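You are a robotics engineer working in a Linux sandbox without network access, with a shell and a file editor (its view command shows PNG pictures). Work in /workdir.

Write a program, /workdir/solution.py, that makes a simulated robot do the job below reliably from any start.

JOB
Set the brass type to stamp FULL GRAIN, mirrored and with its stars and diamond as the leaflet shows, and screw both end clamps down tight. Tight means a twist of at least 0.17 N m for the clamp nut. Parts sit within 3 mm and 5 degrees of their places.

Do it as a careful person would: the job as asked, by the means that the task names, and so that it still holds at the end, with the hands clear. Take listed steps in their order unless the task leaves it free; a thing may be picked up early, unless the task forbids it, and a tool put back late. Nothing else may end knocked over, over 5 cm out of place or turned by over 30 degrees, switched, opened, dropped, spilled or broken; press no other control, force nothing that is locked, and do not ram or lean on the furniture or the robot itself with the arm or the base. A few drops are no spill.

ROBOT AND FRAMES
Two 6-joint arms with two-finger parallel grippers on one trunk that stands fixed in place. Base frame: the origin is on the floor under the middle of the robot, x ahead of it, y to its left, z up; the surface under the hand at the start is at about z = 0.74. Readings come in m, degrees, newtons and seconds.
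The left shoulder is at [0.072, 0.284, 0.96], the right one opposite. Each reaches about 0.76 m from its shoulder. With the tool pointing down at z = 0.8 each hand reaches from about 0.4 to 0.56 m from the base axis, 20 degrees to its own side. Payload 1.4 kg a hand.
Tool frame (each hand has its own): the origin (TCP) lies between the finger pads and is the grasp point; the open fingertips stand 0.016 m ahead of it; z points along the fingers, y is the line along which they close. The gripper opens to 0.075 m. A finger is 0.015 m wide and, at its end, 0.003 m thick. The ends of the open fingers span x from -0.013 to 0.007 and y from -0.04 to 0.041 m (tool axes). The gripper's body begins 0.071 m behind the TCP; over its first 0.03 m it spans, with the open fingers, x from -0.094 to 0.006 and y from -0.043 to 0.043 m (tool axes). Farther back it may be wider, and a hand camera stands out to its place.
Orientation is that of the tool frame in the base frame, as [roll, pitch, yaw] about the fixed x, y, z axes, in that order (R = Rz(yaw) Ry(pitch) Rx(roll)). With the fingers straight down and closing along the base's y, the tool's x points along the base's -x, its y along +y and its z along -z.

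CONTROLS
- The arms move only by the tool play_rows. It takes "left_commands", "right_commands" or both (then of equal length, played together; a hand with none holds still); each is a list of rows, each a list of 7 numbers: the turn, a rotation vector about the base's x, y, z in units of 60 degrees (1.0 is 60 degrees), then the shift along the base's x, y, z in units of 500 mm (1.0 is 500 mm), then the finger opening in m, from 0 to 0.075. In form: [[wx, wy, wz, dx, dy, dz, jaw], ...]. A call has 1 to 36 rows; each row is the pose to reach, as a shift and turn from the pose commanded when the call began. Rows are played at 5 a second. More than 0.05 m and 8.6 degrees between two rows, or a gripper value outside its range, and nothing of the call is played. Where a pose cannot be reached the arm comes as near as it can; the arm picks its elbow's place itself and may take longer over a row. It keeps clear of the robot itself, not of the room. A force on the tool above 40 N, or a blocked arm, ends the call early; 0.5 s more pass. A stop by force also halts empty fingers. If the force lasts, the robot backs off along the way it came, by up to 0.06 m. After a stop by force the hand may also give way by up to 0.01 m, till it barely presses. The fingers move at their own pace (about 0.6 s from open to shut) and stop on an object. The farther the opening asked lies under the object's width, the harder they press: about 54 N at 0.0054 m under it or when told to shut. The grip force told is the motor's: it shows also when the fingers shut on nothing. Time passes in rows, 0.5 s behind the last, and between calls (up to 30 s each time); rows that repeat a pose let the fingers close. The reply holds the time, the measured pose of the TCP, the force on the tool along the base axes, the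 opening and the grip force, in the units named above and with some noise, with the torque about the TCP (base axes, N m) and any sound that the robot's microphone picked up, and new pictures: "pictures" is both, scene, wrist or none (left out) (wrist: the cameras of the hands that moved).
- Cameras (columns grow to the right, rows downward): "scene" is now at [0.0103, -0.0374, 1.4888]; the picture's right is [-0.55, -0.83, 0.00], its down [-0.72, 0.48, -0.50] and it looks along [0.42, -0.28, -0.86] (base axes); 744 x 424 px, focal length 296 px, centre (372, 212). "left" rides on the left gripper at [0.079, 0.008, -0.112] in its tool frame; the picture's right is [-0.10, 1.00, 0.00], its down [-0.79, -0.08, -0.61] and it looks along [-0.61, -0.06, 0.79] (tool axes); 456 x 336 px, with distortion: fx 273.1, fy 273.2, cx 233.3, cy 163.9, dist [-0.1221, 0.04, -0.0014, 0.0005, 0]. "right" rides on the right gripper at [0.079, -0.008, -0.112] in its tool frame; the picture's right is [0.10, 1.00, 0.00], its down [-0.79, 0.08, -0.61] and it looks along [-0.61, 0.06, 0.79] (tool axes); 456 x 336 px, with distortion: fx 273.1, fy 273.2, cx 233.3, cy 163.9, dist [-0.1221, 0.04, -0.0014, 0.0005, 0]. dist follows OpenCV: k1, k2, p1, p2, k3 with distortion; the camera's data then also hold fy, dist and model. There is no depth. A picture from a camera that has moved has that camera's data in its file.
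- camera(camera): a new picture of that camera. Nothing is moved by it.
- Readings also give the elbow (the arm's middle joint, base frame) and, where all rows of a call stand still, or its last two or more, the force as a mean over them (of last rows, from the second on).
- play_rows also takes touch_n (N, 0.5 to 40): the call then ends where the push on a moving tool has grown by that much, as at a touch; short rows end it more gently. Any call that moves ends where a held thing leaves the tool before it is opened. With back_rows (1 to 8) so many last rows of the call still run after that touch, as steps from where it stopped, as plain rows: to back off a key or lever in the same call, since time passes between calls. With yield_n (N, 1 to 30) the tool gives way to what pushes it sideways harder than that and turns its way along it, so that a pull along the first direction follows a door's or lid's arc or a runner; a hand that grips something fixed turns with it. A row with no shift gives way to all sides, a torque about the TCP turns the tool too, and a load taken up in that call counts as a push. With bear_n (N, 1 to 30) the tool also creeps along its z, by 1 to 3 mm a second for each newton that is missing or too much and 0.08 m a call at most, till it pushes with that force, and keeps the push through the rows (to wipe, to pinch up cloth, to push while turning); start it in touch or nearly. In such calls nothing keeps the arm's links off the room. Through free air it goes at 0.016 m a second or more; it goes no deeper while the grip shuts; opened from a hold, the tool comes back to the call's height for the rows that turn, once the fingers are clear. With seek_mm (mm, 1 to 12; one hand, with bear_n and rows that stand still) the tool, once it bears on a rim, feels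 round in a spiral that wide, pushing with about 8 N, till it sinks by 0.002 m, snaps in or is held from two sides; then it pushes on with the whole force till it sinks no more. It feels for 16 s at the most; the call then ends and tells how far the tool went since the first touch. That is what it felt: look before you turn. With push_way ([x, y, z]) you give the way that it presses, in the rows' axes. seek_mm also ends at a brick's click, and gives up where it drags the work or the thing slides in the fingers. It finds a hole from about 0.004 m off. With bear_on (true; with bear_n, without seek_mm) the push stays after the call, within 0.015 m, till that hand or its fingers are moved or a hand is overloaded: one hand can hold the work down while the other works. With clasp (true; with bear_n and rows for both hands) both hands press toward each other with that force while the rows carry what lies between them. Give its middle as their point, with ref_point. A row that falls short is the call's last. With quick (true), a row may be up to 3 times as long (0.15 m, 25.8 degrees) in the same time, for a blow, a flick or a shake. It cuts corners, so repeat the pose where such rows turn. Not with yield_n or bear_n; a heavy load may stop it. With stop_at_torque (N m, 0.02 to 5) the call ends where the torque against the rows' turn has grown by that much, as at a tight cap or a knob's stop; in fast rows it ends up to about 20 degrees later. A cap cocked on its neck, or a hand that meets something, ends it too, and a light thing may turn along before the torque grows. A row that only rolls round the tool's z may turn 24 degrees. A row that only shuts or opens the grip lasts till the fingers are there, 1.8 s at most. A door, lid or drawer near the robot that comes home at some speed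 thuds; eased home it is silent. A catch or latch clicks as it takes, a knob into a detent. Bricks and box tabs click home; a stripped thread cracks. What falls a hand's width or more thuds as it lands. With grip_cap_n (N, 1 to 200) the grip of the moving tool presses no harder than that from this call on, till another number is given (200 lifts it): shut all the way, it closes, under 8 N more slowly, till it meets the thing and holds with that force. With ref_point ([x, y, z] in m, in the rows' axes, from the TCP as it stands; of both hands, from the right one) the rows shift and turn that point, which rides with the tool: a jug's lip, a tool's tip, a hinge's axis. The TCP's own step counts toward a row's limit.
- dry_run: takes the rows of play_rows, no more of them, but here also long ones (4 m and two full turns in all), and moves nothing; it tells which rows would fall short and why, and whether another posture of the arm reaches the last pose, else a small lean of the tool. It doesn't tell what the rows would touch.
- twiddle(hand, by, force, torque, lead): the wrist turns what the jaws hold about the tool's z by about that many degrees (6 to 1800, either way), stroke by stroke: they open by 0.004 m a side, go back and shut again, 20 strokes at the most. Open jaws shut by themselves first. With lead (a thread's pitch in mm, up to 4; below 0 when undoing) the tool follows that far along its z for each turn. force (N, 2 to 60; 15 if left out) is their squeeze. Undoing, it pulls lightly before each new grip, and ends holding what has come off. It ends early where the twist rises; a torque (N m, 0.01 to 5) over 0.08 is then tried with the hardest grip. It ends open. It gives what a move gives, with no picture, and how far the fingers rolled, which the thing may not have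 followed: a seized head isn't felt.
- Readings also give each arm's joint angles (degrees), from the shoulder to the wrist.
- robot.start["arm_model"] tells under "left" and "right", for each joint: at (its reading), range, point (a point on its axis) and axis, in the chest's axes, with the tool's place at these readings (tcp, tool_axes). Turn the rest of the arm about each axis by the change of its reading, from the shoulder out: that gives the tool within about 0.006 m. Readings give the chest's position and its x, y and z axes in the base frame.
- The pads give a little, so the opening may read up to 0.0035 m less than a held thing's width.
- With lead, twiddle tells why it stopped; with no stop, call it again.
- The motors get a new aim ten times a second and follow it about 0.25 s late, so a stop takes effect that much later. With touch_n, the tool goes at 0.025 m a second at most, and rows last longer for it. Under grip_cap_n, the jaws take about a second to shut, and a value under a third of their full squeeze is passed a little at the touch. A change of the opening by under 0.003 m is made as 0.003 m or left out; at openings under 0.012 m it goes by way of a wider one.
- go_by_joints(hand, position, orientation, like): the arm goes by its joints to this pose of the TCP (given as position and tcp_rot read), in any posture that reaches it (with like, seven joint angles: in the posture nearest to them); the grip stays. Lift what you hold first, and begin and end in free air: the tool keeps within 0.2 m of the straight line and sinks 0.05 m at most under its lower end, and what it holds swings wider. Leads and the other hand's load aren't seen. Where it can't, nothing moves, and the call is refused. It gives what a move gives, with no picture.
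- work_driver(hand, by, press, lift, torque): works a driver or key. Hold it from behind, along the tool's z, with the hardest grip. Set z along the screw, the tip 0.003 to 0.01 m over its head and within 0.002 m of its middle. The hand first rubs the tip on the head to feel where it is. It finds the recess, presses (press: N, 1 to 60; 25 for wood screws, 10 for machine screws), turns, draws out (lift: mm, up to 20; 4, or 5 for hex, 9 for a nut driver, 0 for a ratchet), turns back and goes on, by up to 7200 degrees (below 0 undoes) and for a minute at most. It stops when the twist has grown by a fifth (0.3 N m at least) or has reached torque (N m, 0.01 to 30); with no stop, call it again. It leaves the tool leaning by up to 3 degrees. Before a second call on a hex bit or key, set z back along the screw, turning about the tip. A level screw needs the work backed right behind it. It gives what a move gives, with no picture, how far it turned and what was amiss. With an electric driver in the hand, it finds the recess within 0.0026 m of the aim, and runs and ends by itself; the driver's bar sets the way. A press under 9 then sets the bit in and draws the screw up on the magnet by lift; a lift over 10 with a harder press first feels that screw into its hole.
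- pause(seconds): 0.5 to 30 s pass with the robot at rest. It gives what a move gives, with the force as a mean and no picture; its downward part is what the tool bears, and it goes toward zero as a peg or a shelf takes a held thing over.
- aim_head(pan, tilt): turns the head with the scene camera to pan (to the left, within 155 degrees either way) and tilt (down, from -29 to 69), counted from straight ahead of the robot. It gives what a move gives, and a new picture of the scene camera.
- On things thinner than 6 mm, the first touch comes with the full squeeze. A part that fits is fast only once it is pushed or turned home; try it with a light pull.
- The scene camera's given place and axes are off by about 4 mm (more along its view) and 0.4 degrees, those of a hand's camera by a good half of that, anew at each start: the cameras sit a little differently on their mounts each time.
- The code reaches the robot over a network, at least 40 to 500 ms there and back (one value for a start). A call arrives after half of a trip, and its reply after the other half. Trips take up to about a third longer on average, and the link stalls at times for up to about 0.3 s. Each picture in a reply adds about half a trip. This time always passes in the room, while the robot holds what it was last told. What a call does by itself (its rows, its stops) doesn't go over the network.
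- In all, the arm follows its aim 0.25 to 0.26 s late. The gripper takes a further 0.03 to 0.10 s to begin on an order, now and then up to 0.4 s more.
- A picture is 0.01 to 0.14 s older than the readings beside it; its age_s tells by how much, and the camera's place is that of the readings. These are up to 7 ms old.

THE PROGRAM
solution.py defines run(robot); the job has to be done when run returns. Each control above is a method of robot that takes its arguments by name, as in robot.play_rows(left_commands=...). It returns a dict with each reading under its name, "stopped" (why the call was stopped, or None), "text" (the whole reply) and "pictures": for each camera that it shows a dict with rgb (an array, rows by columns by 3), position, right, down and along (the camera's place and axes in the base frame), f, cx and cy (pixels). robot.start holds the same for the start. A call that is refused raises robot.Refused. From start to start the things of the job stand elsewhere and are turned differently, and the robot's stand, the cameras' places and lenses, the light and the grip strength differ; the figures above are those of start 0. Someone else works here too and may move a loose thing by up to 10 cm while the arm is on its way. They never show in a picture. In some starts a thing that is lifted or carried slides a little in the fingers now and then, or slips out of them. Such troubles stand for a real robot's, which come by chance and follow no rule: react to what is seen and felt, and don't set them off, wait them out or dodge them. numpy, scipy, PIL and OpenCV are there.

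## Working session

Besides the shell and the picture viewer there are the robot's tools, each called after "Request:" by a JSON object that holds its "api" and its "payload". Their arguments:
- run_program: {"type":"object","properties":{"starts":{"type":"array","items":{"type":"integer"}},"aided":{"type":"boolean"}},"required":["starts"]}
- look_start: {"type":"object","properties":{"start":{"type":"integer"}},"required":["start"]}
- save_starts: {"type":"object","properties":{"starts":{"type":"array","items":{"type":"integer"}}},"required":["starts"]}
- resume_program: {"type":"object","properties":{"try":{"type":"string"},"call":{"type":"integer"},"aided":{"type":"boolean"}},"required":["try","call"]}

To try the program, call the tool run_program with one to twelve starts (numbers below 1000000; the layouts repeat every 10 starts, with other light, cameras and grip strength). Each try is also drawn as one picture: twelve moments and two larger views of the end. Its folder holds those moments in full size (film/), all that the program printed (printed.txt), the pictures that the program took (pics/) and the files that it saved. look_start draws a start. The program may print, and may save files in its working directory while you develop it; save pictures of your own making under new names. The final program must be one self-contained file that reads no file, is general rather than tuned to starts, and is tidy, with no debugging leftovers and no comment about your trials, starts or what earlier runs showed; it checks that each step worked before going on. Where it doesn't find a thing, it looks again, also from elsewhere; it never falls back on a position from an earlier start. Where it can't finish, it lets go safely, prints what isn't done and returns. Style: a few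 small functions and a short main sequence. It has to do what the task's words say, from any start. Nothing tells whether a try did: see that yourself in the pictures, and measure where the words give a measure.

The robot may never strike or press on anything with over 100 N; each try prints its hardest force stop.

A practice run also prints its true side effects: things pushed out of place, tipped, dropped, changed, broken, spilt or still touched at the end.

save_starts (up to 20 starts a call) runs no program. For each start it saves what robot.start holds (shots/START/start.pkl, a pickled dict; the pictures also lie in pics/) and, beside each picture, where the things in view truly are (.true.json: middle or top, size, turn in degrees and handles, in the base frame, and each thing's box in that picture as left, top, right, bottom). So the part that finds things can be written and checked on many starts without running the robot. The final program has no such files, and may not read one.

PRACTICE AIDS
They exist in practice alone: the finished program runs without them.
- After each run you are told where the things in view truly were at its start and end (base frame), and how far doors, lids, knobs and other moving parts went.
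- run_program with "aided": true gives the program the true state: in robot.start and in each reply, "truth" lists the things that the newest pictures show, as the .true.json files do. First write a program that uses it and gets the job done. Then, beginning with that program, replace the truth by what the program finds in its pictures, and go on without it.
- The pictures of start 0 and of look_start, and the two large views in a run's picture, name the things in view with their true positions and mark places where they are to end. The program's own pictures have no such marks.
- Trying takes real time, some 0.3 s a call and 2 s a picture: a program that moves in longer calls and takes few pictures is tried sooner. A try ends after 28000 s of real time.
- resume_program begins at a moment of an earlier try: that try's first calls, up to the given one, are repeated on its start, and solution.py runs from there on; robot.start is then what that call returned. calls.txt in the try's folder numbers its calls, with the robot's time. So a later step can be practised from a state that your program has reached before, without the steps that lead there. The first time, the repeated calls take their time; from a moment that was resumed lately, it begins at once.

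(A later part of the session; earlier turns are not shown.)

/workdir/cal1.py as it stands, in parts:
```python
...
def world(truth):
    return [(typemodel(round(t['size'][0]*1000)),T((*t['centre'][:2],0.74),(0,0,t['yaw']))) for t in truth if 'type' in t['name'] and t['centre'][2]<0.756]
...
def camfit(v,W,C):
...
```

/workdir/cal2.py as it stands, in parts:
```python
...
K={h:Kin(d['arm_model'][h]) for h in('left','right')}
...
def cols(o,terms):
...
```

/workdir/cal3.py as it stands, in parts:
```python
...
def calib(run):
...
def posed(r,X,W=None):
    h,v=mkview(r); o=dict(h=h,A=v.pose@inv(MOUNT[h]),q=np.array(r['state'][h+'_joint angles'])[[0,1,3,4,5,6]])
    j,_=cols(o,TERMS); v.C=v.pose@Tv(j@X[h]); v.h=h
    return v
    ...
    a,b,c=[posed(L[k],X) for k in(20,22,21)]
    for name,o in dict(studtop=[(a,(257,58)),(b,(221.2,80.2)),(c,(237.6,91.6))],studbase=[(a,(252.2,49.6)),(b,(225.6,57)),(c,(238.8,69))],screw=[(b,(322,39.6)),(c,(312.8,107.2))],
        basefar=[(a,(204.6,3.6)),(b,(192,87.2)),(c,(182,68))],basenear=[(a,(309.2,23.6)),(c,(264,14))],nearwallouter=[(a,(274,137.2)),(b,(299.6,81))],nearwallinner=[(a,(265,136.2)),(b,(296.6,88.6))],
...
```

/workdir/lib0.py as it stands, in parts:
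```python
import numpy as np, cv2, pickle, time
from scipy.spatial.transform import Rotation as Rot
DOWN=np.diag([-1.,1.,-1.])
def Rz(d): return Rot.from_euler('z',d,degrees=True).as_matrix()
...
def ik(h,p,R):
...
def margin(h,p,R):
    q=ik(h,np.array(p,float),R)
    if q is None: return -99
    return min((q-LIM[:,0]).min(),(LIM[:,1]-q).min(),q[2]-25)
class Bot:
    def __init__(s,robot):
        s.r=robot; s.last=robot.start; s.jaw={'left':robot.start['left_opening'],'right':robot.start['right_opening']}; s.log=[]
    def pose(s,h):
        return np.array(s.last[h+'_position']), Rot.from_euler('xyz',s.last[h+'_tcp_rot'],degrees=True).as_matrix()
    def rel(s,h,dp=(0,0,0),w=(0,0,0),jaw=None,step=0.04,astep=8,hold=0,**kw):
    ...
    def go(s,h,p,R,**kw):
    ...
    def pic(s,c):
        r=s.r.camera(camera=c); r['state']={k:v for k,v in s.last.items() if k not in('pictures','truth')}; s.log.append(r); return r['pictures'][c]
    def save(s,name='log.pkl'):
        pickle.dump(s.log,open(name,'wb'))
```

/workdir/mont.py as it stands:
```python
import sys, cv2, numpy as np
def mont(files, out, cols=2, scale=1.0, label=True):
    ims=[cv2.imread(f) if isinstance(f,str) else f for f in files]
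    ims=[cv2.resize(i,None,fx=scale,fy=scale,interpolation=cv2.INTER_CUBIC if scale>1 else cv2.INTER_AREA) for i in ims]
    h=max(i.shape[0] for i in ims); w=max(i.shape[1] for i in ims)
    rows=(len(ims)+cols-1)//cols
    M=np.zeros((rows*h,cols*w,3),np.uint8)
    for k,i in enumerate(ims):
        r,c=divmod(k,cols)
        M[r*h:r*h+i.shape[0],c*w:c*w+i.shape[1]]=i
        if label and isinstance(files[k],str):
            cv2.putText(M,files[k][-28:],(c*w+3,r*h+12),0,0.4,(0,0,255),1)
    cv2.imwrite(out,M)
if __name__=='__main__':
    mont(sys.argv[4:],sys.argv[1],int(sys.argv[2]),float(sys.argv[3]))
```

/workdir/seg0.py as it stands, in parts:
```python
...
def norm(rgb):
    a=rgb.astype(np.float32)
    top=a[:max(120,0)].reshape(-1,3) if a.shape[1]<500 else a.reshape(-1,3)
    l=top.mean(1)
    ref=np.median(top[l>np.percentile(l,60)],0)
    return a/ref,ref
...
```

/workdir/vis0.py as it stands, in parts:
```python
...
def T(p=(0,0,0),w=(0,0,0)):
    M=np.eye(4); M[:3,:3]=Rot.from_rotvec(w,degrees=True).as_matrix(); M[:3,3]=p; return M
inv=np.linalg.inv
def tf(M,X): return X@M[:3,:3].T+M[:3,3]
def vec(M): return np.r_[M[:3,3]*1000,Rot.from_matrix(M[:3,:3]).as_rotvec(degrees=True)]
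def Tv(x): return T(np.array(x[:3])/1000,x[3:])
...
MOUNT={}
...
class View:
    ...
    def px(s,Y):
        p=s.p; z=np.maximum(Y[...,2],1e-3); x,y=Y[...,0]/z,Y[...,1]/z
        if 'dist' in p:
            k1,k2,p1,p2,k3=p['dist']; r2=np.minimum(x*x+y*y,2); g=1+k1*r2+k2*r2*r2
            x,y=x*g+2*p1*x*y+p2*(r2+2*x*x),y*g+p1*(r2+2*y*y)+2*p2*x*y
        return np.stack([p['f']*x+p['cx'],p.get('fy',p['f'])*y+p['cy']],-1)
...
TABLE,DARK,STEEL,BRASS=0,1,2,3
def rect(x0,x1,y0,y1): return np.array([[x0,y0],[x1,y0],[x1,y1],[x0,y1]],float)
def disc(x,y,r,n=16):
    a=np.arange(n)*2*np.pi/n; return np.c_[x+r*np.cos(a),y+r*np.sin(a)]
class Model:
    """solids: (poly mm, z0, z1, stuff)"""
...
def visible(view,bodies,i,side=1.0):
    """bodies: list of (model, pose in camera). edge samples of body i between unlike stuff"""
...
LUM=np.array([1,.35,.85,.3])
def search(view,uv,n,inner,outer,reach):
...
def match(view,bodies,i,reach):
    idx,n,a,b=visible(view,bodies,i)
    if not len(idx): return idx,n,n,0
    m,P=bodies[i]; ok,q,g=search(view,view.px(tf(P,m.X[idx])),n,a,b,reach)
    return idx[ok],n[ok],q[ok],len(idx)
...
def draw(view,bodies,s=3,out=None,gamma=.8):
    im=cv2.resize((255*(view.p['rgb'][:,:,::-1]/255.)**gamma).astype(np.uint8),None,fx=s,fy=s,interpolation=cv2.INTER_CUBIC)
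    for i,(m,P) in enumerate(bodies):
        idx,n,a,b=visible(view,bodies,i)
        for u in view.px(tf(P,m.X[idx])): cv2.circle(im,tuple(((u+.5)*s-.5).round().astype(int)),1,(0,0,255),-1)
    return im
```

```bash
cd /workdir; cat > t3.py <<'E'
from cal3 import *
from cal1 import camfit
from mont import mont
X=calib('005_start5'); L=pickle.load(open('runs/004_start5/log.pkl','rb'))
W=world(pickle.load(open('runs/005_start5/log.pkl','rb'))[0]['truth'])
out=[]
for k in (19,20):
    v=posed(L[k],X); st=L[k]['state']
    print(st['text'])
    p,R=K['right'].fk(np.array(st['right_joint angles'])[[0,1,3,4,5,6]]); print(p*1000)
    out.append(draw(v,[(m,inv(v.C)@P) for m,P in W],2))
mont(out,'v/a.png',2,1)
E
python3 t3.py | grep -v left_
```

```text
time: 59.9
right_position: [0.4778, -0.0697, 0.8119]
right_tcp_rot: [-179.7, 0.2, -89.4]
right_contact_force: [-3.7, -2.4, 0.7]
right_ft_torque: [0.02, 0.0, 0.01]
right_opening: 0.075
right_grasp_force: 0.1
right_joint angles: [33.3, 60.0, 0.0, 52.9, 66.8, 90.0, -57.3]
right_elbow: [0.2679, -0.1631, 1.0919]
right joints allow a turn about the tool's z of: [180.0, -60.0]
chest position: [0.0001, 0.0001, 0.9599]
chest axes: [[1.0, 0.0, 0.0], [0.0, 1.0, 0.0], [0.0, 0.0, 1.0]]
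head pan, tilt: [-1.1, 58.9]
stops so far: 1, the hardest at 40 N
[477.5 -70.1 811.5]
time: 61.1
right_position: [0.4846, -0.0298, 0.8107]
right_tcp_rot: [-179.3, 0.4, -89.9]
right_contact_force: [-4.5, -3.6, 0.9]
right_ft_torque: [0.05, -0.03, 0.0]
right_opening: 0.075
right_grasp_force: 0.0
right_joint angles: [36.5, 73.4, 0.0, 26.7, 79.0, 90.1, -53.6]
right_elbow: [0.279, -0.1379, 1.0352]
right joints allow a turn about the tool's z of: [0.0, -60.0]
chest position: [0.0001, 0.0001, 0.9599]
chest axes: [[1.0, 0.0, 0.0], [0.0, 1.0, 0.0], [0.0, 0.0, 1.0]]
head pan, tilt: [-1.1, 58.9]
stops so far: 1, the hardest at 40 N
[485.2 -29.9 810.9]
```

View /workdir/v/a.png

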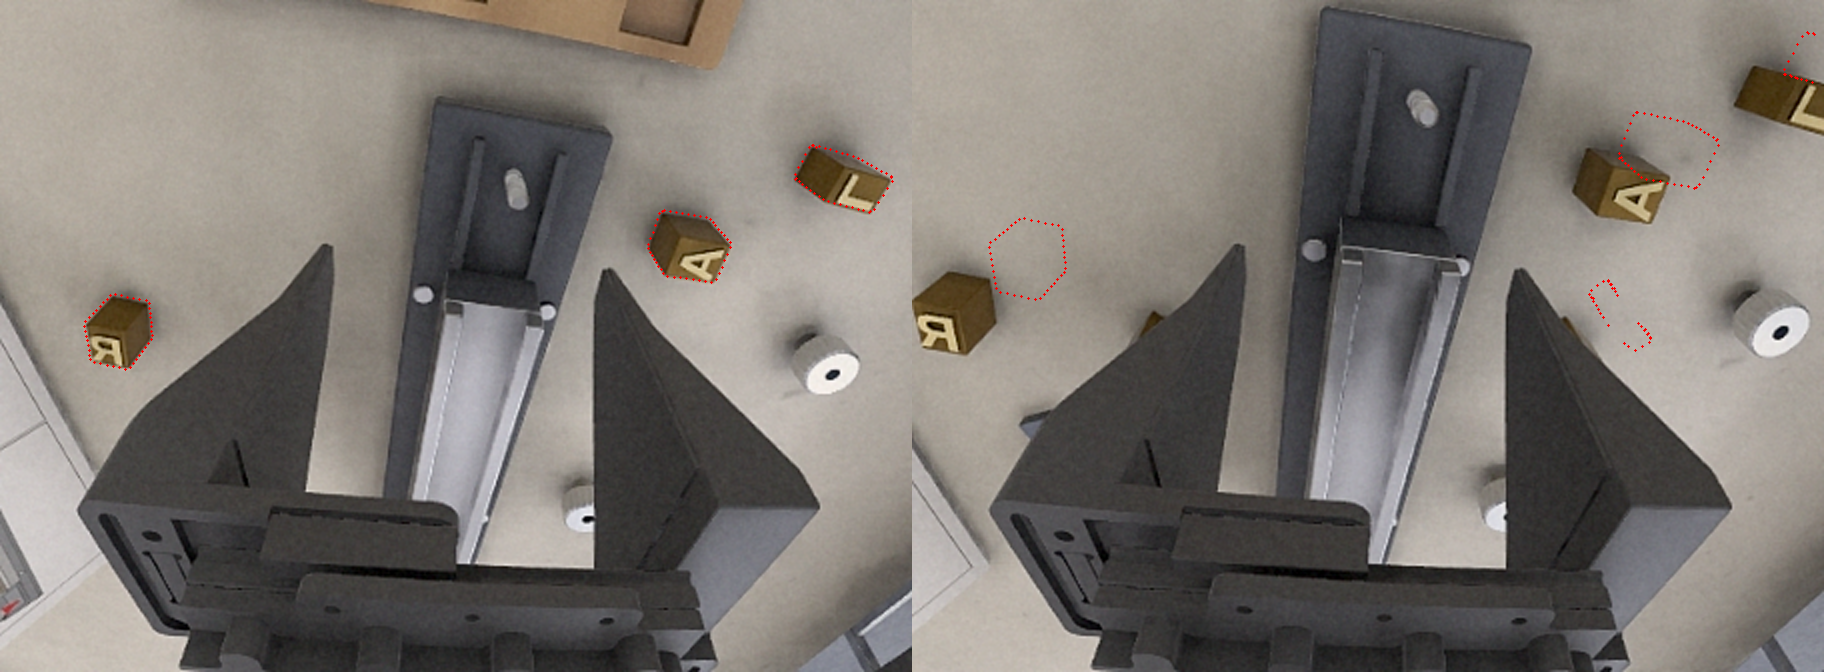

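```bash
cd /workdir; sed -i "s/s.jaw={'left':robot.start\['left_opening'\],'right':robot.start\['right_opening'\]}/s.jaw={'left':0.075,'right':0.075}/; s/,q\[2\]-25)/,q[2]-15)/" lib0.py
sed -i "s/^import numpy as np, cv2, pickle, time/import numpy as np, cv2, pickle, time\n_f=open('out.txt','w')\ndef print(*a): _f.write(' '.join(map(str,a))+'\\\\n'); _f.flush()/" lib0.py
cat > body.py <<'E'
def run(robot):
    b=Bot(robot)
    for h,s in(('left',1),('right',-1)):
        b.go(h,[0.27,0.42*s,0.95],DOWN)
    b.pic('scene')
    for h,s,R,p0,d in (('right',-1,Rz(-20)@DOWN,[0.36,-0.12,0.87],[0.5,0.6,0]),('right',-1,Rz(90)@DOWN,[0.42,-0.2,0.86],[0.5,0.7,0]),('left',1,Rz(-50)@DOWN,[0.36,0.08,0.87],[0.6,-0.7,0])):
        d=np.array(d)/np.linalg.norm(d)
        b.go(h,p0,R)
        for el in (70,55,48,42,37,32,27,22,32,42,55):
            t=0
            while ik(h,p0+d*t,R) is not None and ik(h,p0+d*t,R)[2]>el: t+=0.0005
            b.go(h,p0+d*t,R,hold=4); b.pic(h)
        b.go(h,p0,R)
        b.go(h,[0.27,0.42*s,0.95],DOWN)
    h='right'; R=Rz(90)@DOWN
    b.go(h,[0.42,-0.1,0.86],R,hold=2)
    for ax in range(3):
        for step,n in ((0.0005,6),(-0.0005,12),(0.001,6),(-0.002,4)):
            out=[]
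            for k in range(n):
                p=b.pose(h)[0]; b.rel(h,np.eye(3)[ax]*step,hold=1); out.append(np.round((b.pose(h)[0]-p)*1000,1).tolist())
            print(ax,step,out)
    for k in range(4):
        b.last=robot.pause(seconds=0.5); print(b.last['right_position'],b.last['right_tcp_rot'],b.last['right_contact_force'])
    b.log.append(robot.start)
    b.save()
E
cat lib0.py body.py > solution.py; head -5 solution.py
```

```text
import numpy as np, cv2, pickle, time
_f=open('out.txt','w')
def print(*a): _f.write(' '.join(map(str,a))+'\n'); _f.flush()
from scipy.spatial.transform import Rotation as Rot
DOWN=np.diag([-1.,1.,-1.])
```

Request:
{"api": "run_program", "payload": {"starts": [5], "aided": true}}

```text
start 5: the program ran to its end; ended at 161 s after 164 calls; force stops 0; side effects: none; picture: runs/007_start5/film.png
truly, at the start (base frame, m): star type middle [0.73, -0.314, 0.752], turned 74.0 degrees; letter f type middle [0.618, -0.285, 0.752], turned -20.0 degrees; letter u type middle [0.27, -0.109, 0.752], turned 11.0 degrees; letter l type middle [0.354, -0.109, 0.752], turned 88.0 degrees; diamond type middle [0.389, -0.007, 0.752], turned 54.0 degrees; letter g type middle [0.547, 0.012, 0.752], turned -124.0 degrees; letter r type middle [0.619, 0.003, 0.752], turned 175.0 degrees; letter a type middle [0.4, -0.073, 0.752], turned -89.0 degrees; letter i type middle [0.364, -0.229, 0.752], turned 123.0 degrees; letter n type middle [0.374, -0.281, 0.752], turned 146.0 degrees; star type middle [0.623, -0.237, 0.752], turned 78.0 degrees; end clamp middle [0.463, 0.262, 0.757], turned 162.0 degrees; end clamp middle [0.591, 0.08, 0.757], turned -66.0 degrees; clamp nut middle [0.393, 0.079, 0.751], turned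 -24.0 degrees; clamp nut middle [0.318, -0.032, 0.751], turned 54.0 degrees; letter o type middle [0.438, -0.184, 0.761], turned -90.0 degrees
truly, at the end (base frame, m): letter u type middle [0.27, -0.109, 0.752], turned 11.0 degrees; letter l type middle [0.354, -0.109, 0.752], turned 88.0 degrees; diamond type middle [0.389, -0.007, 0.752], turned 54.0 degrees; letter g type middle [0.547, 0.012, 0.752], turned -124.0 degrees; letter r type middle [0.619, 0.003, 0.752], turned 175.0 degrees; letter a type middle [0.4, -0.073, 0.752], turned -89.0 degrees; letter i type middle [0.364, -0.229, 0.752], turned 123.0 degrees; letter n type middle [0.374, -0.281, 0.752], turned 146.0 degrees; end clamp middle [0.463, 0.262, 0.757], turned 162.0 degrees; end clamp middle [0.591, 0.08, 0.757], turned -66.0 degrees; clamp nut middle [0.393, 0.079, 0.751], turned -24.0 degrees; clamp nut middle [0.318, -0.032, 0.751], turned 54.0 degrees; letter o type middle [0.438, -0.184, 0.761], turned -90.0 degrees; type board middle [0.5, -0.215, 0.746], turned -90.0 degrees; letter e type middle [0.562, -0.184, 0.761], turned -90.0 degrees; letter t type middle [0.562, -0.215, 0.761], turned -90.0 degrees
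```

```bash
cd /workdir; tail -16 runs/006_start5/out.txt; cat > t3.py <<'E'
from cal3 import *
from cal1 import camfit
X=calib('005_start5'); L=pickle.load(open('runs/006_start5/log.pkl','rb'))
W=world(L[0]['truth'])
for k in range(1,len(L)-1):
    v=posed(L[k],X); r=camfit(v,W,v.C); st=L[k]['state']; q=np.array(st[v.h+'_joint angles'])[[0,1,3,4,5,6]]
    if not r: print(k,'fail'); continue
    p,R,pts,axs=K[v.h].fk(q,True)
    A=v.pose@inv(MOUNT[v.h]); B=r[0]@inv(MOUNT[v.h]); P=v.C@inv(MOUNT[v.h])
    a=Rot.from_euler('z',-q[0]*(1 if v.h=='right' else -1),degrees=True).as_matrix()
    print(k,v.h,q[2],r[2],'vs model',a@(B-P)[:3,3]*1000,a@vec(B@inv(P))[3:],'vs read',a@(B-A)[:3,3]*1000,a@vec(B@inv(A))[3:],'fk',(p-A[:3,3])*1000)
E
python3 t3.py
```

```text
tail: cannot open 'runs/006_start5/out.txt' for reading: No such file or directory
Traceback (most recent call last):
  File "/workdir/t3.py", line 3, in <module>
    X=calib('005_start5'); L=pickle.load(open('runs/006_start5/log.pkl','rb'))
                                         ~~~~^^^^^^^^^^^^^^^^^^^^^^^^^^^^^^^^
FileNotFoundError: [Errno 2] No such file or directory: 'runs/006_start5/log.pkl'
```

```bash
cd /workdir; tail -16 runs/007_start5/out.txt; sed -i s/006_/007_/ t3.py; python3 t3.py
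```

```text
0 0.0005 [[0.4, -0.1, -1.3], [0.4, -0.5, 0.0], [0.1, 0.1, -0.3], [0.9, 0.3, 0.6], [-0.2, -0.1, 0.3], [1.9, 0.9, 0.0]]
0 -0.0005 [[-1.3, -1.1, -1.2], [-0.6, 0.6, 0.0], [-1.8, -0.8, -1.0], [0.0, 0.0, 0.0], [-0.9, -0.1, 0.7], [0.0, -0.1, 0.0], [-1.2, -0.3, -0.2], [0.0, -0.1, 0.0], [0.0, 0.0, 0.0], [-1.5, -0.4, -0.1], [-0.2, 0.3, 0.0], [0.0, 0.0, 0.0]]
0 0.001 [[0.0, 0.0, 0.0], [1.2, 0.4, 0.8], [1.0, -0.2, 0.6], [1.7, 0.5, -0.2], [1.7, 0.0, 0.5], [0.5, -0.1, -0.4]]
0 -0.002 [[-3.4, -1.3, -2.5], [-1.1, -0.2, -0.1], [-1.9, 0.5, 0.7], [-1.8, -0.5, -0.2]]
1 0.0005 [[-0.1, 0.4, 0.1], [-0.1, 0.4, 0.0], [0.7, 1.6, 0.8], [0.0, 0.0, 0.3], [-0.1, 0.7, 0.3], [0.5, 1.1, 1.1]]
1 -0.0005 [[0.4, -0.5, -0.2], [-0.6, -0.5, -0.3], [-0.5, -0.7, -0.6], [-0.1, 0.0, 0.0], [0.2, -1.4, -0.1], [0.0, 0.0, 0.1], [-0.8, -0.7, -0.3], [-0.1, 0.0, 0.0], [0.0, 0.0, 0.0], [-0.2, -1.1, -0.1], [-0.1, 0.0, -1.2], [-0.2, -1.8, -0.1]]
1 0.001 [[0.9, 1.4, 1.2], [1.2, 1.3, 1.0], [0.1, 0.0, 0.0], [0.6, 1.8, 0.4], [-0.4, 1.7, 0.2], [-0.1, 0.4, 0.5]]
1 -0.002 [[0.4, -1.1, -0.4], [-1.9, -2.9, -2.2], [-0.4, -1.5, -0.4], [0.7, -1.8, 0.9]]
2 0.0005 [[0.0, -0.1, 0.0], [-0.3, 0.3, 0.8], [0.0, 0.0, 0.0], [0.0, 0.0, 0.2], [0.5, -0.6, 0.6], [0.3, -0.4, 0.5]]
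2 -0.0005 [[-0.6, 0.3, -0.3], [0.0, -0.1, 0.0], [0.0, 0.1, -0.1], [0.1, 0.1, -0.2], [0.0, 0.0, 0.0], [-1.6, 0.1, -1.4], [0.8, -0.3, -0.2], [-0.1, 0.0, -1.1], [-0.1, -0.1, 0.0], [0.5, -0.2, -0.1], [0.0, 0.0, -0.1], [0.2, 0.3, -0.5]]
2 0.001 [[-0.1, 0.0, 0.2], [0.5, 0.1, 0.4], [0.7, 0.6, 0.9], [-0.6, -0.4, 0.9], [-0.2, 0.4, 0.4], [1.0, -0.5, 1.5]]
2 -0.002 [[-0.3, 0.2, -0.4], [-1.2, -0.7, -2.0], [-0.1, -1.0, -1.7], [0.5, 0.4, -1.5]]
[0.4132, -0.1037, 0.8576] [179.6, 0.0, -90.5] [-2.7, -1.3, -0.4]
[0.4133, -0.1037, 0.8576] [179.6, 0.0, -90.5] [-1.9, -0.6, 0.3]
[0.4133, -0.1035, 0.8576] [179.6, 0.0, -90.5] [-0.5, -0.2, 0.7]
[0.4132, -0.1035, 0.8575] [179.6, 0.0, -90.5] [-0.6, 0.5, 1.2]
1 right 69.6 6 vs model [-1.1 -0.2  1.9] [ 0.2 -0.6  0.1] vs read [-2.5 -3.3  4.2] [-1.5  1.   3.7] fk [0.  0.8 0.3]
2 right 52.7 5 vs model [-1.7 -1.1  1.9] [ 0.2 -0.7 -0.1] vs read [-2.7 -4.3  3.9] [-1.5  0.9  3.5] fk [-0.2  1.3 -0.1]
3 right 47.5 5 vs model [-0.6 -1.6  0.5] [ 0.  -0.3 -0.1] vs read [-1.6 -4.8  2.4] [-1.7  1.4  3.5] fk [-0.3  1.4 -0. ]
4 right 41.6 5 vs model [-0.5 -1.7  0.2] [ 0.1 -0.1 -0.1] vs read [-1.4 -4.9  2. ] [-1.7  1.5  3.5] fk [-0.2  1.3  0.1]
5 right 37.3 5 vs model [-1.3 -1.3 -0.2] [ 0.1  0.1 -0.1] vs read [-2.2 -4.7  1.6] [-1.6  1.8  3.5] fk [0.2 1.4 0.5]
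6 right 27.6 4 vs model [-1.2 -1.3  0.2] [ 0.3 -0.1 -0.2] vs read [-2.4 -4.5  1.2] [-1.7  1.7  3.3] fk [-0.1  1.8  0.4]
7 right 32.5 5 vs model [-0.5 -1.5 -0.2] [ 0.2 -0.2 -0.1] vs read [-1.3 -4.8  1.6] [-1.6  1.5  3.5] fk [-0.1  1.3  0.7]
8 right 32.5 5 vs model [-0.6 -1.5 -0.2] [ 0.2 -0.2 -0.1] vs read [-1.4 -4.8  1.6] [-1.6  1.5  3.5] fk [-0.1  1.3  0.7]
9 right 30.0 4 vs model [-0.1  0.3  0.4] [ 0.3 -0.1  0. ] vs read [-1.1 -2.9  1.8] [-1.5  1.6  3.6] fk [0.1 0.9 0.2]
10 right 41.7 6 vs model [-2.6  0.8  1.7] [ 0.2 -0.6  0.1] vs read [-2.8 -2.6  4.3] [-1.2  1.   3.9] fk [0.  1.3 0.3]
11 right 54.5 5 vs model [-2.5  0.2  1.2] [ 0.1 -0.5  0.1] vs read [-3.6 -3.1  3.3] [-1.6  1.1  3.7] fk [-0.4  1.7  0.6]
12 right 70.0 5 vs model [-1.3  0.  -1. ] [ 0.5 -0.3 -0.1] vs read [ 2.3 -4.3  3.5] [-1.3  1.3  3.5] fk [0.3 1.4 0.3]
13 right 54.2 4 vs model [-1.2 -1.  -0.5] [ 0.3 -0.3 -0.1] vs read [ 2.6 -5.7  3.9] [-1.4  1.5  3.5] fk [0.4 0.8 0.3]
14 right 48.8 5 vs model [-1.5 -1.4 -0.1] [ 0.1 -0.3 -0.2] vs read [ 2.3 -6.1  4.3] [-1.7  1.5  3.4] fk [0.3 1.  0.5]
15 right 42.7 4 vs model [-1.3 -1.8 -0.1] [ 0.2 -0.2 -0.1] vs read [ 2.6 -6.6  4.2] [-1.6  1.6  3.5] fk [0.1 1.  0. ]
16 right 35.2 4 vs model [-1.8 -2.2 -0.3] [ 0.2 -0.1 -0.1] vs read [ 2.4 -7.1  3.9] [-1.6  1.7  3.5] fk [-0.1  1.3  0.1]
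17 right 31.1 4 vs model [-2.5 -2.1 -0.7] [ 0.3 -0.1 -0.1] vs read [ 1.7 -7.1  3.5] [-1.4  1.7  3.6] fk [0.1 1.2 0.6]
18 right 27.6 4 vs model [-2.3 -2.  -1.1] [ 0.3 -0.4 -0. ] vs read [ 1.4 -6.9  2.8] [-1.7  1.5  3.5] fk [0.3 1.2 0.6]
19 right 27.6 4 vs model [-2.6 -2.4 -1.2] [ 0.5 -0.4 -0.1] vs read [ 1.1 -7.3  2.6] [-1.5  1.4  3.5] fk [0.3 1.2 0.6]
20 right 30.4 4 vs model [-1.4 -2.  -1.1] [ 0.6 -0.3  0. ] vs read [ 2.8 -6.9  3. ] [-1.3  1.5  3.6] fk [-0.3  1.1 -0.4]
21 right 42.2 4 vs model [-2.5  0.2 -1.8] [ 0.5 -0.2  0. ] vs read [ 2.1 -4.7  2.8] [-1.1  1.5  3.7] fk [-0.   1.   0.1]
22 right 54.3 4 vs model [-2.   0.9 -1. ] [ 0. -0.  0.] vs read [ 1.9 -3.8  3.4] [-1.7  1.7  3.7] fk [-0.3  0.8  0.2]
23 left 71.8 3 vs model [-1.3 -0.3  0.8] [ 0.2 -0.3  0.4] vs read [3.8 1.5 0.9] [ 3.1  0.2 -0.6] fk [-0.5 -0.4 -0.5]
24 left 52.7 3 vs model [-1.5  0.6  0.7] [-0.1 -0.9  0.2] vs read [3.6 2.1 0.5] [ 2.8 -0.4 -0.9] fk [-0.2 -0.1 -0.1]
25 left 47.8 3 vs model [-1.3 -0.8  1.9] [ 0.5 -0.3  0.3] vs read [3.8 0.6 1.6] [ 3.4  0.2 -0.8] fk [-0.3  0.3 -0.5]
26 left 42.1 3 vs model [-1.2  1.  -0.1] [-0.1 -0.6  0.2] vs read [ 4.   2.4 -0.4] [ 2.8 -0.1 -0.8] fk [-0.6  0.1 -0. ]
27 left 38.5 3 vs model [-1.8  0.2  1.5] [ 0.4 -0.5  0.4] vs read [3.5 1.5 1.1] [ 3.2 -0.  -0.6] fk [-0.3  0.2 -0.7]
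28 left 32.5 4 vs model [-1.   0.2  2.2] [ 0.5 -0.1  0.3] vs read [4.3 1.5 1.8] [ 3.4  0.4 -0.7] fk [-0.2 -0.4 -0.2]
29 left 23.3 6 vs model [-0.1  1.3 -0.6] [-0.2 -0.3  0.1] vs read [ 5.3  2.5 -0.9] [ 2.7  0.2 -0.9] fk [-0.4  0.1 -0.4]
30 left 23.3 7 vs model [ 0.4  1.4 -0.5] [-0.2 -0.2  0. ] vs read [ 5.8  2.6 -0.9] [ 2.7  0.3 -1. ] fk [-0.4  0.2 -0.4]
31 left 33.8 4 vs model [-2.4 -1.  -0.1] [ 0.2 -0.4  0.2] vs read [ 2.9  0.3 -0.6] [ 3.   0.1 -0.9] fk [-0.5  0.1 -0.1]
32 left 40.8 4 vs model [-0.8 -1.  -3. ] [-0.5 -0.3 -0.3] vs read [ 4.4  0.3 -3.4] [ 2.4  0.2 -1.3] fk [-0.   0.2 -0.3]
33 left 53.9 4 vs model [-2.1 -1.6 -0.7] [ 0.1 -0.6  0.1] vs read [ 3.  -0.1 -1. ] [ 3.  -0.1 -1. ] fk [-0.1 -0.1 -0.2]
```

```bash
cd /workdir; cat > t3.py <<'E'
from cal3 import *
from cal1 import camfit
X=calib('005_start5'); L=pickle.load(open('runs/004_start5/log.pkl','rb'))
W=world(pickle.load(open('runs/005_start5/log.pkl','rb'))[0]['truth'])
v=posed(L[20],X); r=camfit(v,W,v.C); st=L[20]['state']; q=np.array(st[v.h+'_joint angles'])[[0,1,3,4,5,6]]
A=v.pose@inv(MOUNT[v.h]); B=r[0]@inv(MOUNT[v.h]); P=v.C@inv(MOUNT[v.h])
print(A[:3,3]*1000,P[:3,3]*1000,B[:3,3]*1000,vec(B@inv(P))[3:],r[1:4],np.sqrt(np.diag(r[4])))
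j,_=cols(dict(h=v.h,A=A,q=q),['joint']); print(np.linalg.solve(j,vec(inv(v.C)@r[0])))
print(L[20].keys(),L[20]['taken'],L[20]['text'])
cv2.imwrite('v/a.png',draw(v,[(m,inv(r[0])@P) for m,P in W],2))
print(open('runs/004_start5/calls.txt').read()[-400:])
E
python3 t3.py; cat runs/004_start5/pics/0{46,47,48,49,50,51,52,53,54,55}_right.json 2>/dev/null | cut -c1-1500; ls runs/004_start5/pics | tr '\n' ' '
```

```text
[484.  -31.5 809.4] [491.1 -35.  813. ] [477.1 -45.2 797.8] [-1.7  3.2  0.2] (np.float64(0.25289595866558334), 3, np.float64(-0.5700464171304085)) [1.2 2.5 0.6 0.8 0.3 0.1]
[-0.  -3.1 10.1 -3.5 -0.8 -0.4]
dict_keys(['stopped', 'text', 'taken', 'truth', 'pictures', 'state'])  taken
 s play_rows
42 51.0 s camera
43 52.3 s play_rows
44 52.4 s camera
45 54.4 s play_rows
46 54.4 s camera
47 57.6 s play_rows
48 57.7 s camera
49 59.9 s play_rows
50 59.9 s camera
51 61.1 s play_rows
52 61.1 s camera
53 63.3 s play_rows
54 63.4 s camera
55 65.4 s play_rows
56 65.4 s camera
57 67.8 s play_rows
58 67.9 s camera
59 69.5 s play_rows
60 69.5 s camera
61 71.5 s play_rows
62 71.5 s camera

{"position": [0.3424, -0.0799, 0.9011], "right": [-0.0977, 0.9952, 0.0026], "down": [0.781, 0.0751, 0.62], "along": [0.6169, 0.0626, -0.7846], "f": 273.1, "cx": 233.3, "cy": 163.9, "fy": 273.2, "dist": [-0.1221, 0.04, -0.0014, 0.0005, 0], "model": "radial", "age_s": 0.055}{"position": [0.2893, -0.1186, 0.8999], "right": [-0.0913, 0.9958, -0.0064], "down": [0.7949, 0.0767, 0.602], "along": [0.5999, 0.0499, -0.7985], "f": 273.1, "cx": 233.3, "cy": 163.9, "fy": 273.2, "dist": [-0.1221, 0.04, -0.0014, 0.0005, 0], "model": "radial", "age_s": 0.033}{"position": [0.2103, -0.1176, 0.9018], "right": [-0.1018, 0.9948, 0.0008], "down": [0.7863, 0.0799, 0.6127], "along": [0.6095, 0.063, -0.7903], "f":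 273.1, "cx": 233.3, "cy": 163.9, "fy": 273.2, "dist": [-0.1221, 0.04, -0.0014, 0.0005, 0], "model": "radial", "age_s": 0.045}{"position": [0.2992, -0.2593, 0.9012], "right": [-0.0912, 0.9958, -0.0066], "down": [0.7818, 0.0757, 0.619], "along": [0.6169, 0.0514, -0.7853], "f": 273.1, "cx": 233.3, "cy": 163.9, "fy": 273.2, "dist": [-0.1221, 0.04, -0.0014, 0.0005, 0], "model": "radial", "age_s": 0.026}
000_left.json 000_left.png 000_right.json 000_right.png 000_scene.json 000_scene.png 004_right.json 004_right.png 012_left.json 012_left.png 016_left.json 016_left.png 018_left.json 018_left.png 021_left.json 021_left.png 023_left.json 023_left.png 025_left.json 025_left.png 027_left.json 027_left.png 030_left.json 030_left.png 032_left.json 032_left.png 034_left.json 034_left.png 037_left.json 037_left.png 039_left.json 039_left.png 041_left.json 041_left.png 048_right.json 048_right.png 050_right.json 050_right.png 052_right.json 052_right.png 054_right.json 054_right.png 057_right.json 057_right.png 059_right.json 059_right.png 061_right.json 061_right.png 064_right.json 064_right.png 066_right.json 066_right.png 068_right.json 068_right.png 071_right.json 071_right.png 073_scene.json 073_scene.png 
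```

View /workdir/v/a.png

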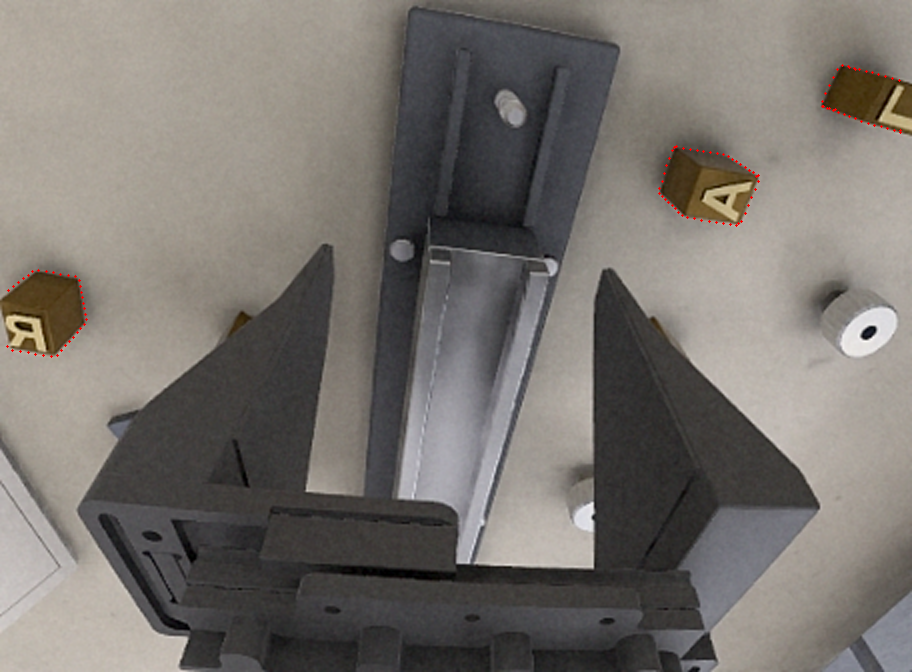

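```bash
cd /workdir; python3 - <<'E'
import re
s=open('cal3.py').read()
s=s.replace("    for name,o in dict(","    from cal1 import camfit\n    W=world(L[3]['truth'])\n    for v in (a,c): v.C=camfit(v,W,v.C)[0]\n    for name,o in dict(")
open('cal3.py','w').write(s)
E
python3 cal3.py | sed 's/np.float64//g'
```

```text
studtop [470.6 -87.2 772.4] [(1.4), (1.3), (1.2)]
studbase [470.5 -87.2 751. ] [(1.5), (1.5), (1.4)]
screw [446.7 -35.4 751.5] [(0.1), (0.1)]
basefar [ 500.  -106.8  749.5] [(1.2), (1.0), (0.6)]
basenear [ 441.4 -107.3  751.9] [(0.4), (0.4)]
nearwallouter [453.6 -48.4 781.8] [(1.1), (1.2)]
nearwallinner [458.8 -48.2 781.6] [(1.2), (1.3)]
farinner [481.9 -48.  781.7] [(1.4), (1.2), (0.9)]
farouter [487.1 -47.6 781.5] [(1.6), (1.4), (1.5)]
floornear [454.8 -47.1 771.7] [(0.4), (0.3)]
blockbase [454.4 -47.1 750.3] [(0.4), (0.4)]
rail [456.5 -99.2 754.6] [(1.2), (1.1), (1.1)]
rail2 [484.4 -99.1 755.4] [(1.7), (1.2), (1.3)]
railend [456.7 -51.8 755.4] [(1.1), (1.2), (0.9)]
```

```bash
cd /workdir; cat > geo1.py <<'E'
from cal3 import *
from cal1 import camfit
from mont import mont
import scipy.sparse as sp
G0=dict(bl=138,bw=30,bt=11.5,kl=78.5,kw=16.5,fl=32,wt=42,iw=11,sx=118,sr=3,st=32.5,cx=66.5,cy=24,cr=3.5,ch=.8)
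def holder(g,counts=None):
    S=[(rect(-g['bl'],g['bl'],-g['bw'],g['bw']),0,g['bt'],DARK),(rect(-g['kl'],g['kl'],-g['kw'],g['kw']),g['bt'],g['fl'],STEEL)]
    for s in(1,-1):
        S+=[(rect(-g['kl'],g['kl'],*sorted([s*g['iw'],s*g['kw']])),g['fl'],g['wt'],STEEL),(disc(s*g['sx'],0,g['sr'],10),g['bt'],g['st'],STEEL)]
        S+=[(disc(s*g['cx'],t*g['cy'],g['cr'],10),g['bt'],g['bt']+g['ch'],STEEL) for t in(1,-1)]
    return Model(S,3,counts)
if __name__=='__main__':
    X=calib('005_start5'); L=pickle.load(open('runs/005_start5/log.pkl','rb')); W=world(L[0]['truth'])
    fits={o['k']:o for o in pickle.load(open('runs_005_start5.pkl','rb'))}
    V=[]
    for k,o in fits.items():
        if o['cnt']>=4: v=posed(L[k],X); v.C0=v.C; v.C=o['C']; V.append(v)
    L2=pickle.load(open('runs/004_start5/log.pkl','rb'))
    for k in (5,6,7,8,14,15,19,20,21,22):
        v=posed(L2[k],X); v.C0=v.C
        if k==20: v.C=v.C0=camfit(v,W,v.C)[0]
        V.append(v)
    g=dict(G0); names=list(g); hp=np.array([470.5,31,-90.])
    HP=lambda h:T((h[0]/1000,h[1]/1000,.74),(0,0,h[2]))
    for reach in (5,4,3,2,2):
        M=holder(g); obs=[]
        for v in V:
            Ci=inv(v.C); bodies=[(M,Ci@HP(hp))]+[(m,Ci@P) for m,P in W]
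            idx,n,a,b=visible(v,bodies,0)
            if len(idx):
                ok,q,_=search(v,v.px(tf(bodies[0][1],M.X[idx])),n,a,b,reach); ok&=~((a==STEEL)&(b==TABLE))
                hh=(idx[ok],n[ok],q[ok],np.sign(LUM[b]-LUM[a])[ok])
            else: hh=(idx,np.zeros((0,2)),np.zeros((0,2)),np.zeros(0))
            Xs=[];N=[];Q=[]
            for i,(m,P) in enumerate(W):
                idx,n,q,tot=match(v,bodies,i+1,3); Xs.append(tf(P,m.X[idx]));N.append(n);Q.append(q)
            obs.append((hh,tuple(map(np.vstack,(Xs,N,Q)))))
        ng=len(names)
        def res(z,split=False):
            m=holder(dict(zip(names,z[:ng])),M.counts); H=HP(z[ng:ng+3]); out=[]
            for i,(v,(hh,tt)) in enumerate(zip(V,obs)):
                e=z[ng+7+6*i:][:6]; C=v.C@Tv(e); Ci=inv(C); hb=z[ng+3+(v.h=='left')]; tb=z[ng+5+(v.h=='left')]
                out.append(np.r_[((v.px(tf(Ci@H,m.X[hh[0]]))-hh[2])*hh[1]).sum(1)+hb*hh[3],((v.px(tf(Ci,tt[0]))-tt[2])*tt[1]).sum(1)+tb,vec(inv(v.C0)@C)*[.4,.4,.4,2,2,2]])
            return out if split else np.concatenate(out)
        z0=np.r_[[g[n] for n in names],hp,0,0,0,0,np.zeros(6*len(V))]; parts=res(z0,True)
        S=sp.lil_matrix((sum(map(len,parts)),len(z0))); r0=0
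        for i,p in enumerate(parts): S[r0:r0+len(p),:ng+7]=1; S[r0:r0+len(p),ng+7+6*i:ng+13+6*i]=1; r0+=len(p)
        z=z0
        from scipy.optimize._numdiff import approx_derivative, group_columns
        S=S.tocsr(); grp=group_columns(S)
        for it in range(4):
            r=res(z); J=approx_derivative(res,z,abs_step=1e-3,sparsity=(S,grp),method='2-point'); w=1/(1+(r/.5)**2)
            Jw=sp.diags(w)@J; z=z-np.linalg.solve((J.T@Jw).toarray()+1e-2*np.eye(len(z)),Jw.T@r)
        g=dict(zip(names,z[:ng])); hp=z[ng:ng+3]
        for i,v in enumerate(V): v.C=v.C@Tv(z[ng+7+6*i:][:6])
        print({k:round(float(x),2) for k,x in g.items()},hp,z[ng+3:ng+7],np.median(abs(res(z))))
    pickle.dump((g,hp,V),open('geo1.pkl','wb'))
    M=holder(g)
    mont([draw(v,[(M,inv(v.C)@HP(hp))],3,gamma=.6)[:620,330:1230] for v in [V[-9],V[-6],V[-3],V[-2]]],'v/a.png',2,1)
E
time python3 geo1.py
```

```text
{'bl': 137.65, 'bw': 29.68, 'bt': 12.27, 'kl': 79.08, 'kw': 16.29, 'fl': 34.09, 'wt': 42.99, 'iw': 11.03, 'sx': 118.04, 'sr': 2.64, 'st': 32.57, 'cx': 67.64, 'cy': 23.96, 'cr': 3.31, 'ch': 1.17} [470.3  30.2 -90.1] [-0.4 -0.4 -0.4 -1. ] 0.32361690150308564
{'bl': 137.57, 'bw': 29.66, 'bt': 12.41, 'kl': 79.22, 'kw': 16.31, 'fl': 34.02, 'wt': 42.94, 'iw': 10.99, 'sx': 117.99, 'sr': 2.69, 'st': 32.58, 'cx': 67.76, 'cy': 23.97, 'cr': 3.44, 'ch': 1.12} [470.2  30.1 -90.1] [-0.4 -0.5 -0.4 -1. ] 0.2671689085561919
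{'bl': 137.55, 'bw': 29.66, 'bt': 12.46, 'kl': 79.25, 'kw': 16.35, 'fl': 33.98, 'wt': 42.89, 'iw': 10.96, 'sx': 117.99, 'sr': 2.71, 'st': 32.61, 'cx': 67.76, 'cy': 23.97, 'cr': 3.46, 'ch': 1.08} [470.2  30.  -90.1] [-0.4 -0.5 -0.4 -1. ] 0.26383136269548885
{'bl': 137.55, 'bw': 29.67, 'bt': 12.47, 'kl': 79.28, 'kw': 16.39, 'fl': 33.95, 'wt': 42.84, 'iw': 10.96, 'sx': 117.99, 'sr': 2.73, 'st': 32.59, 'cx': 67.75, 'cy': 23.97, 'cr': 3.46, 'ch': 1.07} [470.3  30.  -90.1] [-0.4 -0.5 -0.4 -1. ] 0.25786586170792386
{'bl': 137.55, 'bw': 29.67, 'bt': 12.48, 'kl': 79.29, 'kw': 16.4, 'fl': 33.95, 'wt': 42.83, 'iw': 10.96, 'sx': 117.99, 'sr': 2.74, 'st': 32.58, 'cx': 67.75, 'cy': 23.98, 'cr': 3.46, 'ch': 1.06} [470.3  30.  -90.1] [-0.4 -0.5 -0.4 -1. ] 0.2565769390043743
real	0m24.421s
user	0m28.533s
sys	0m1.322s
```

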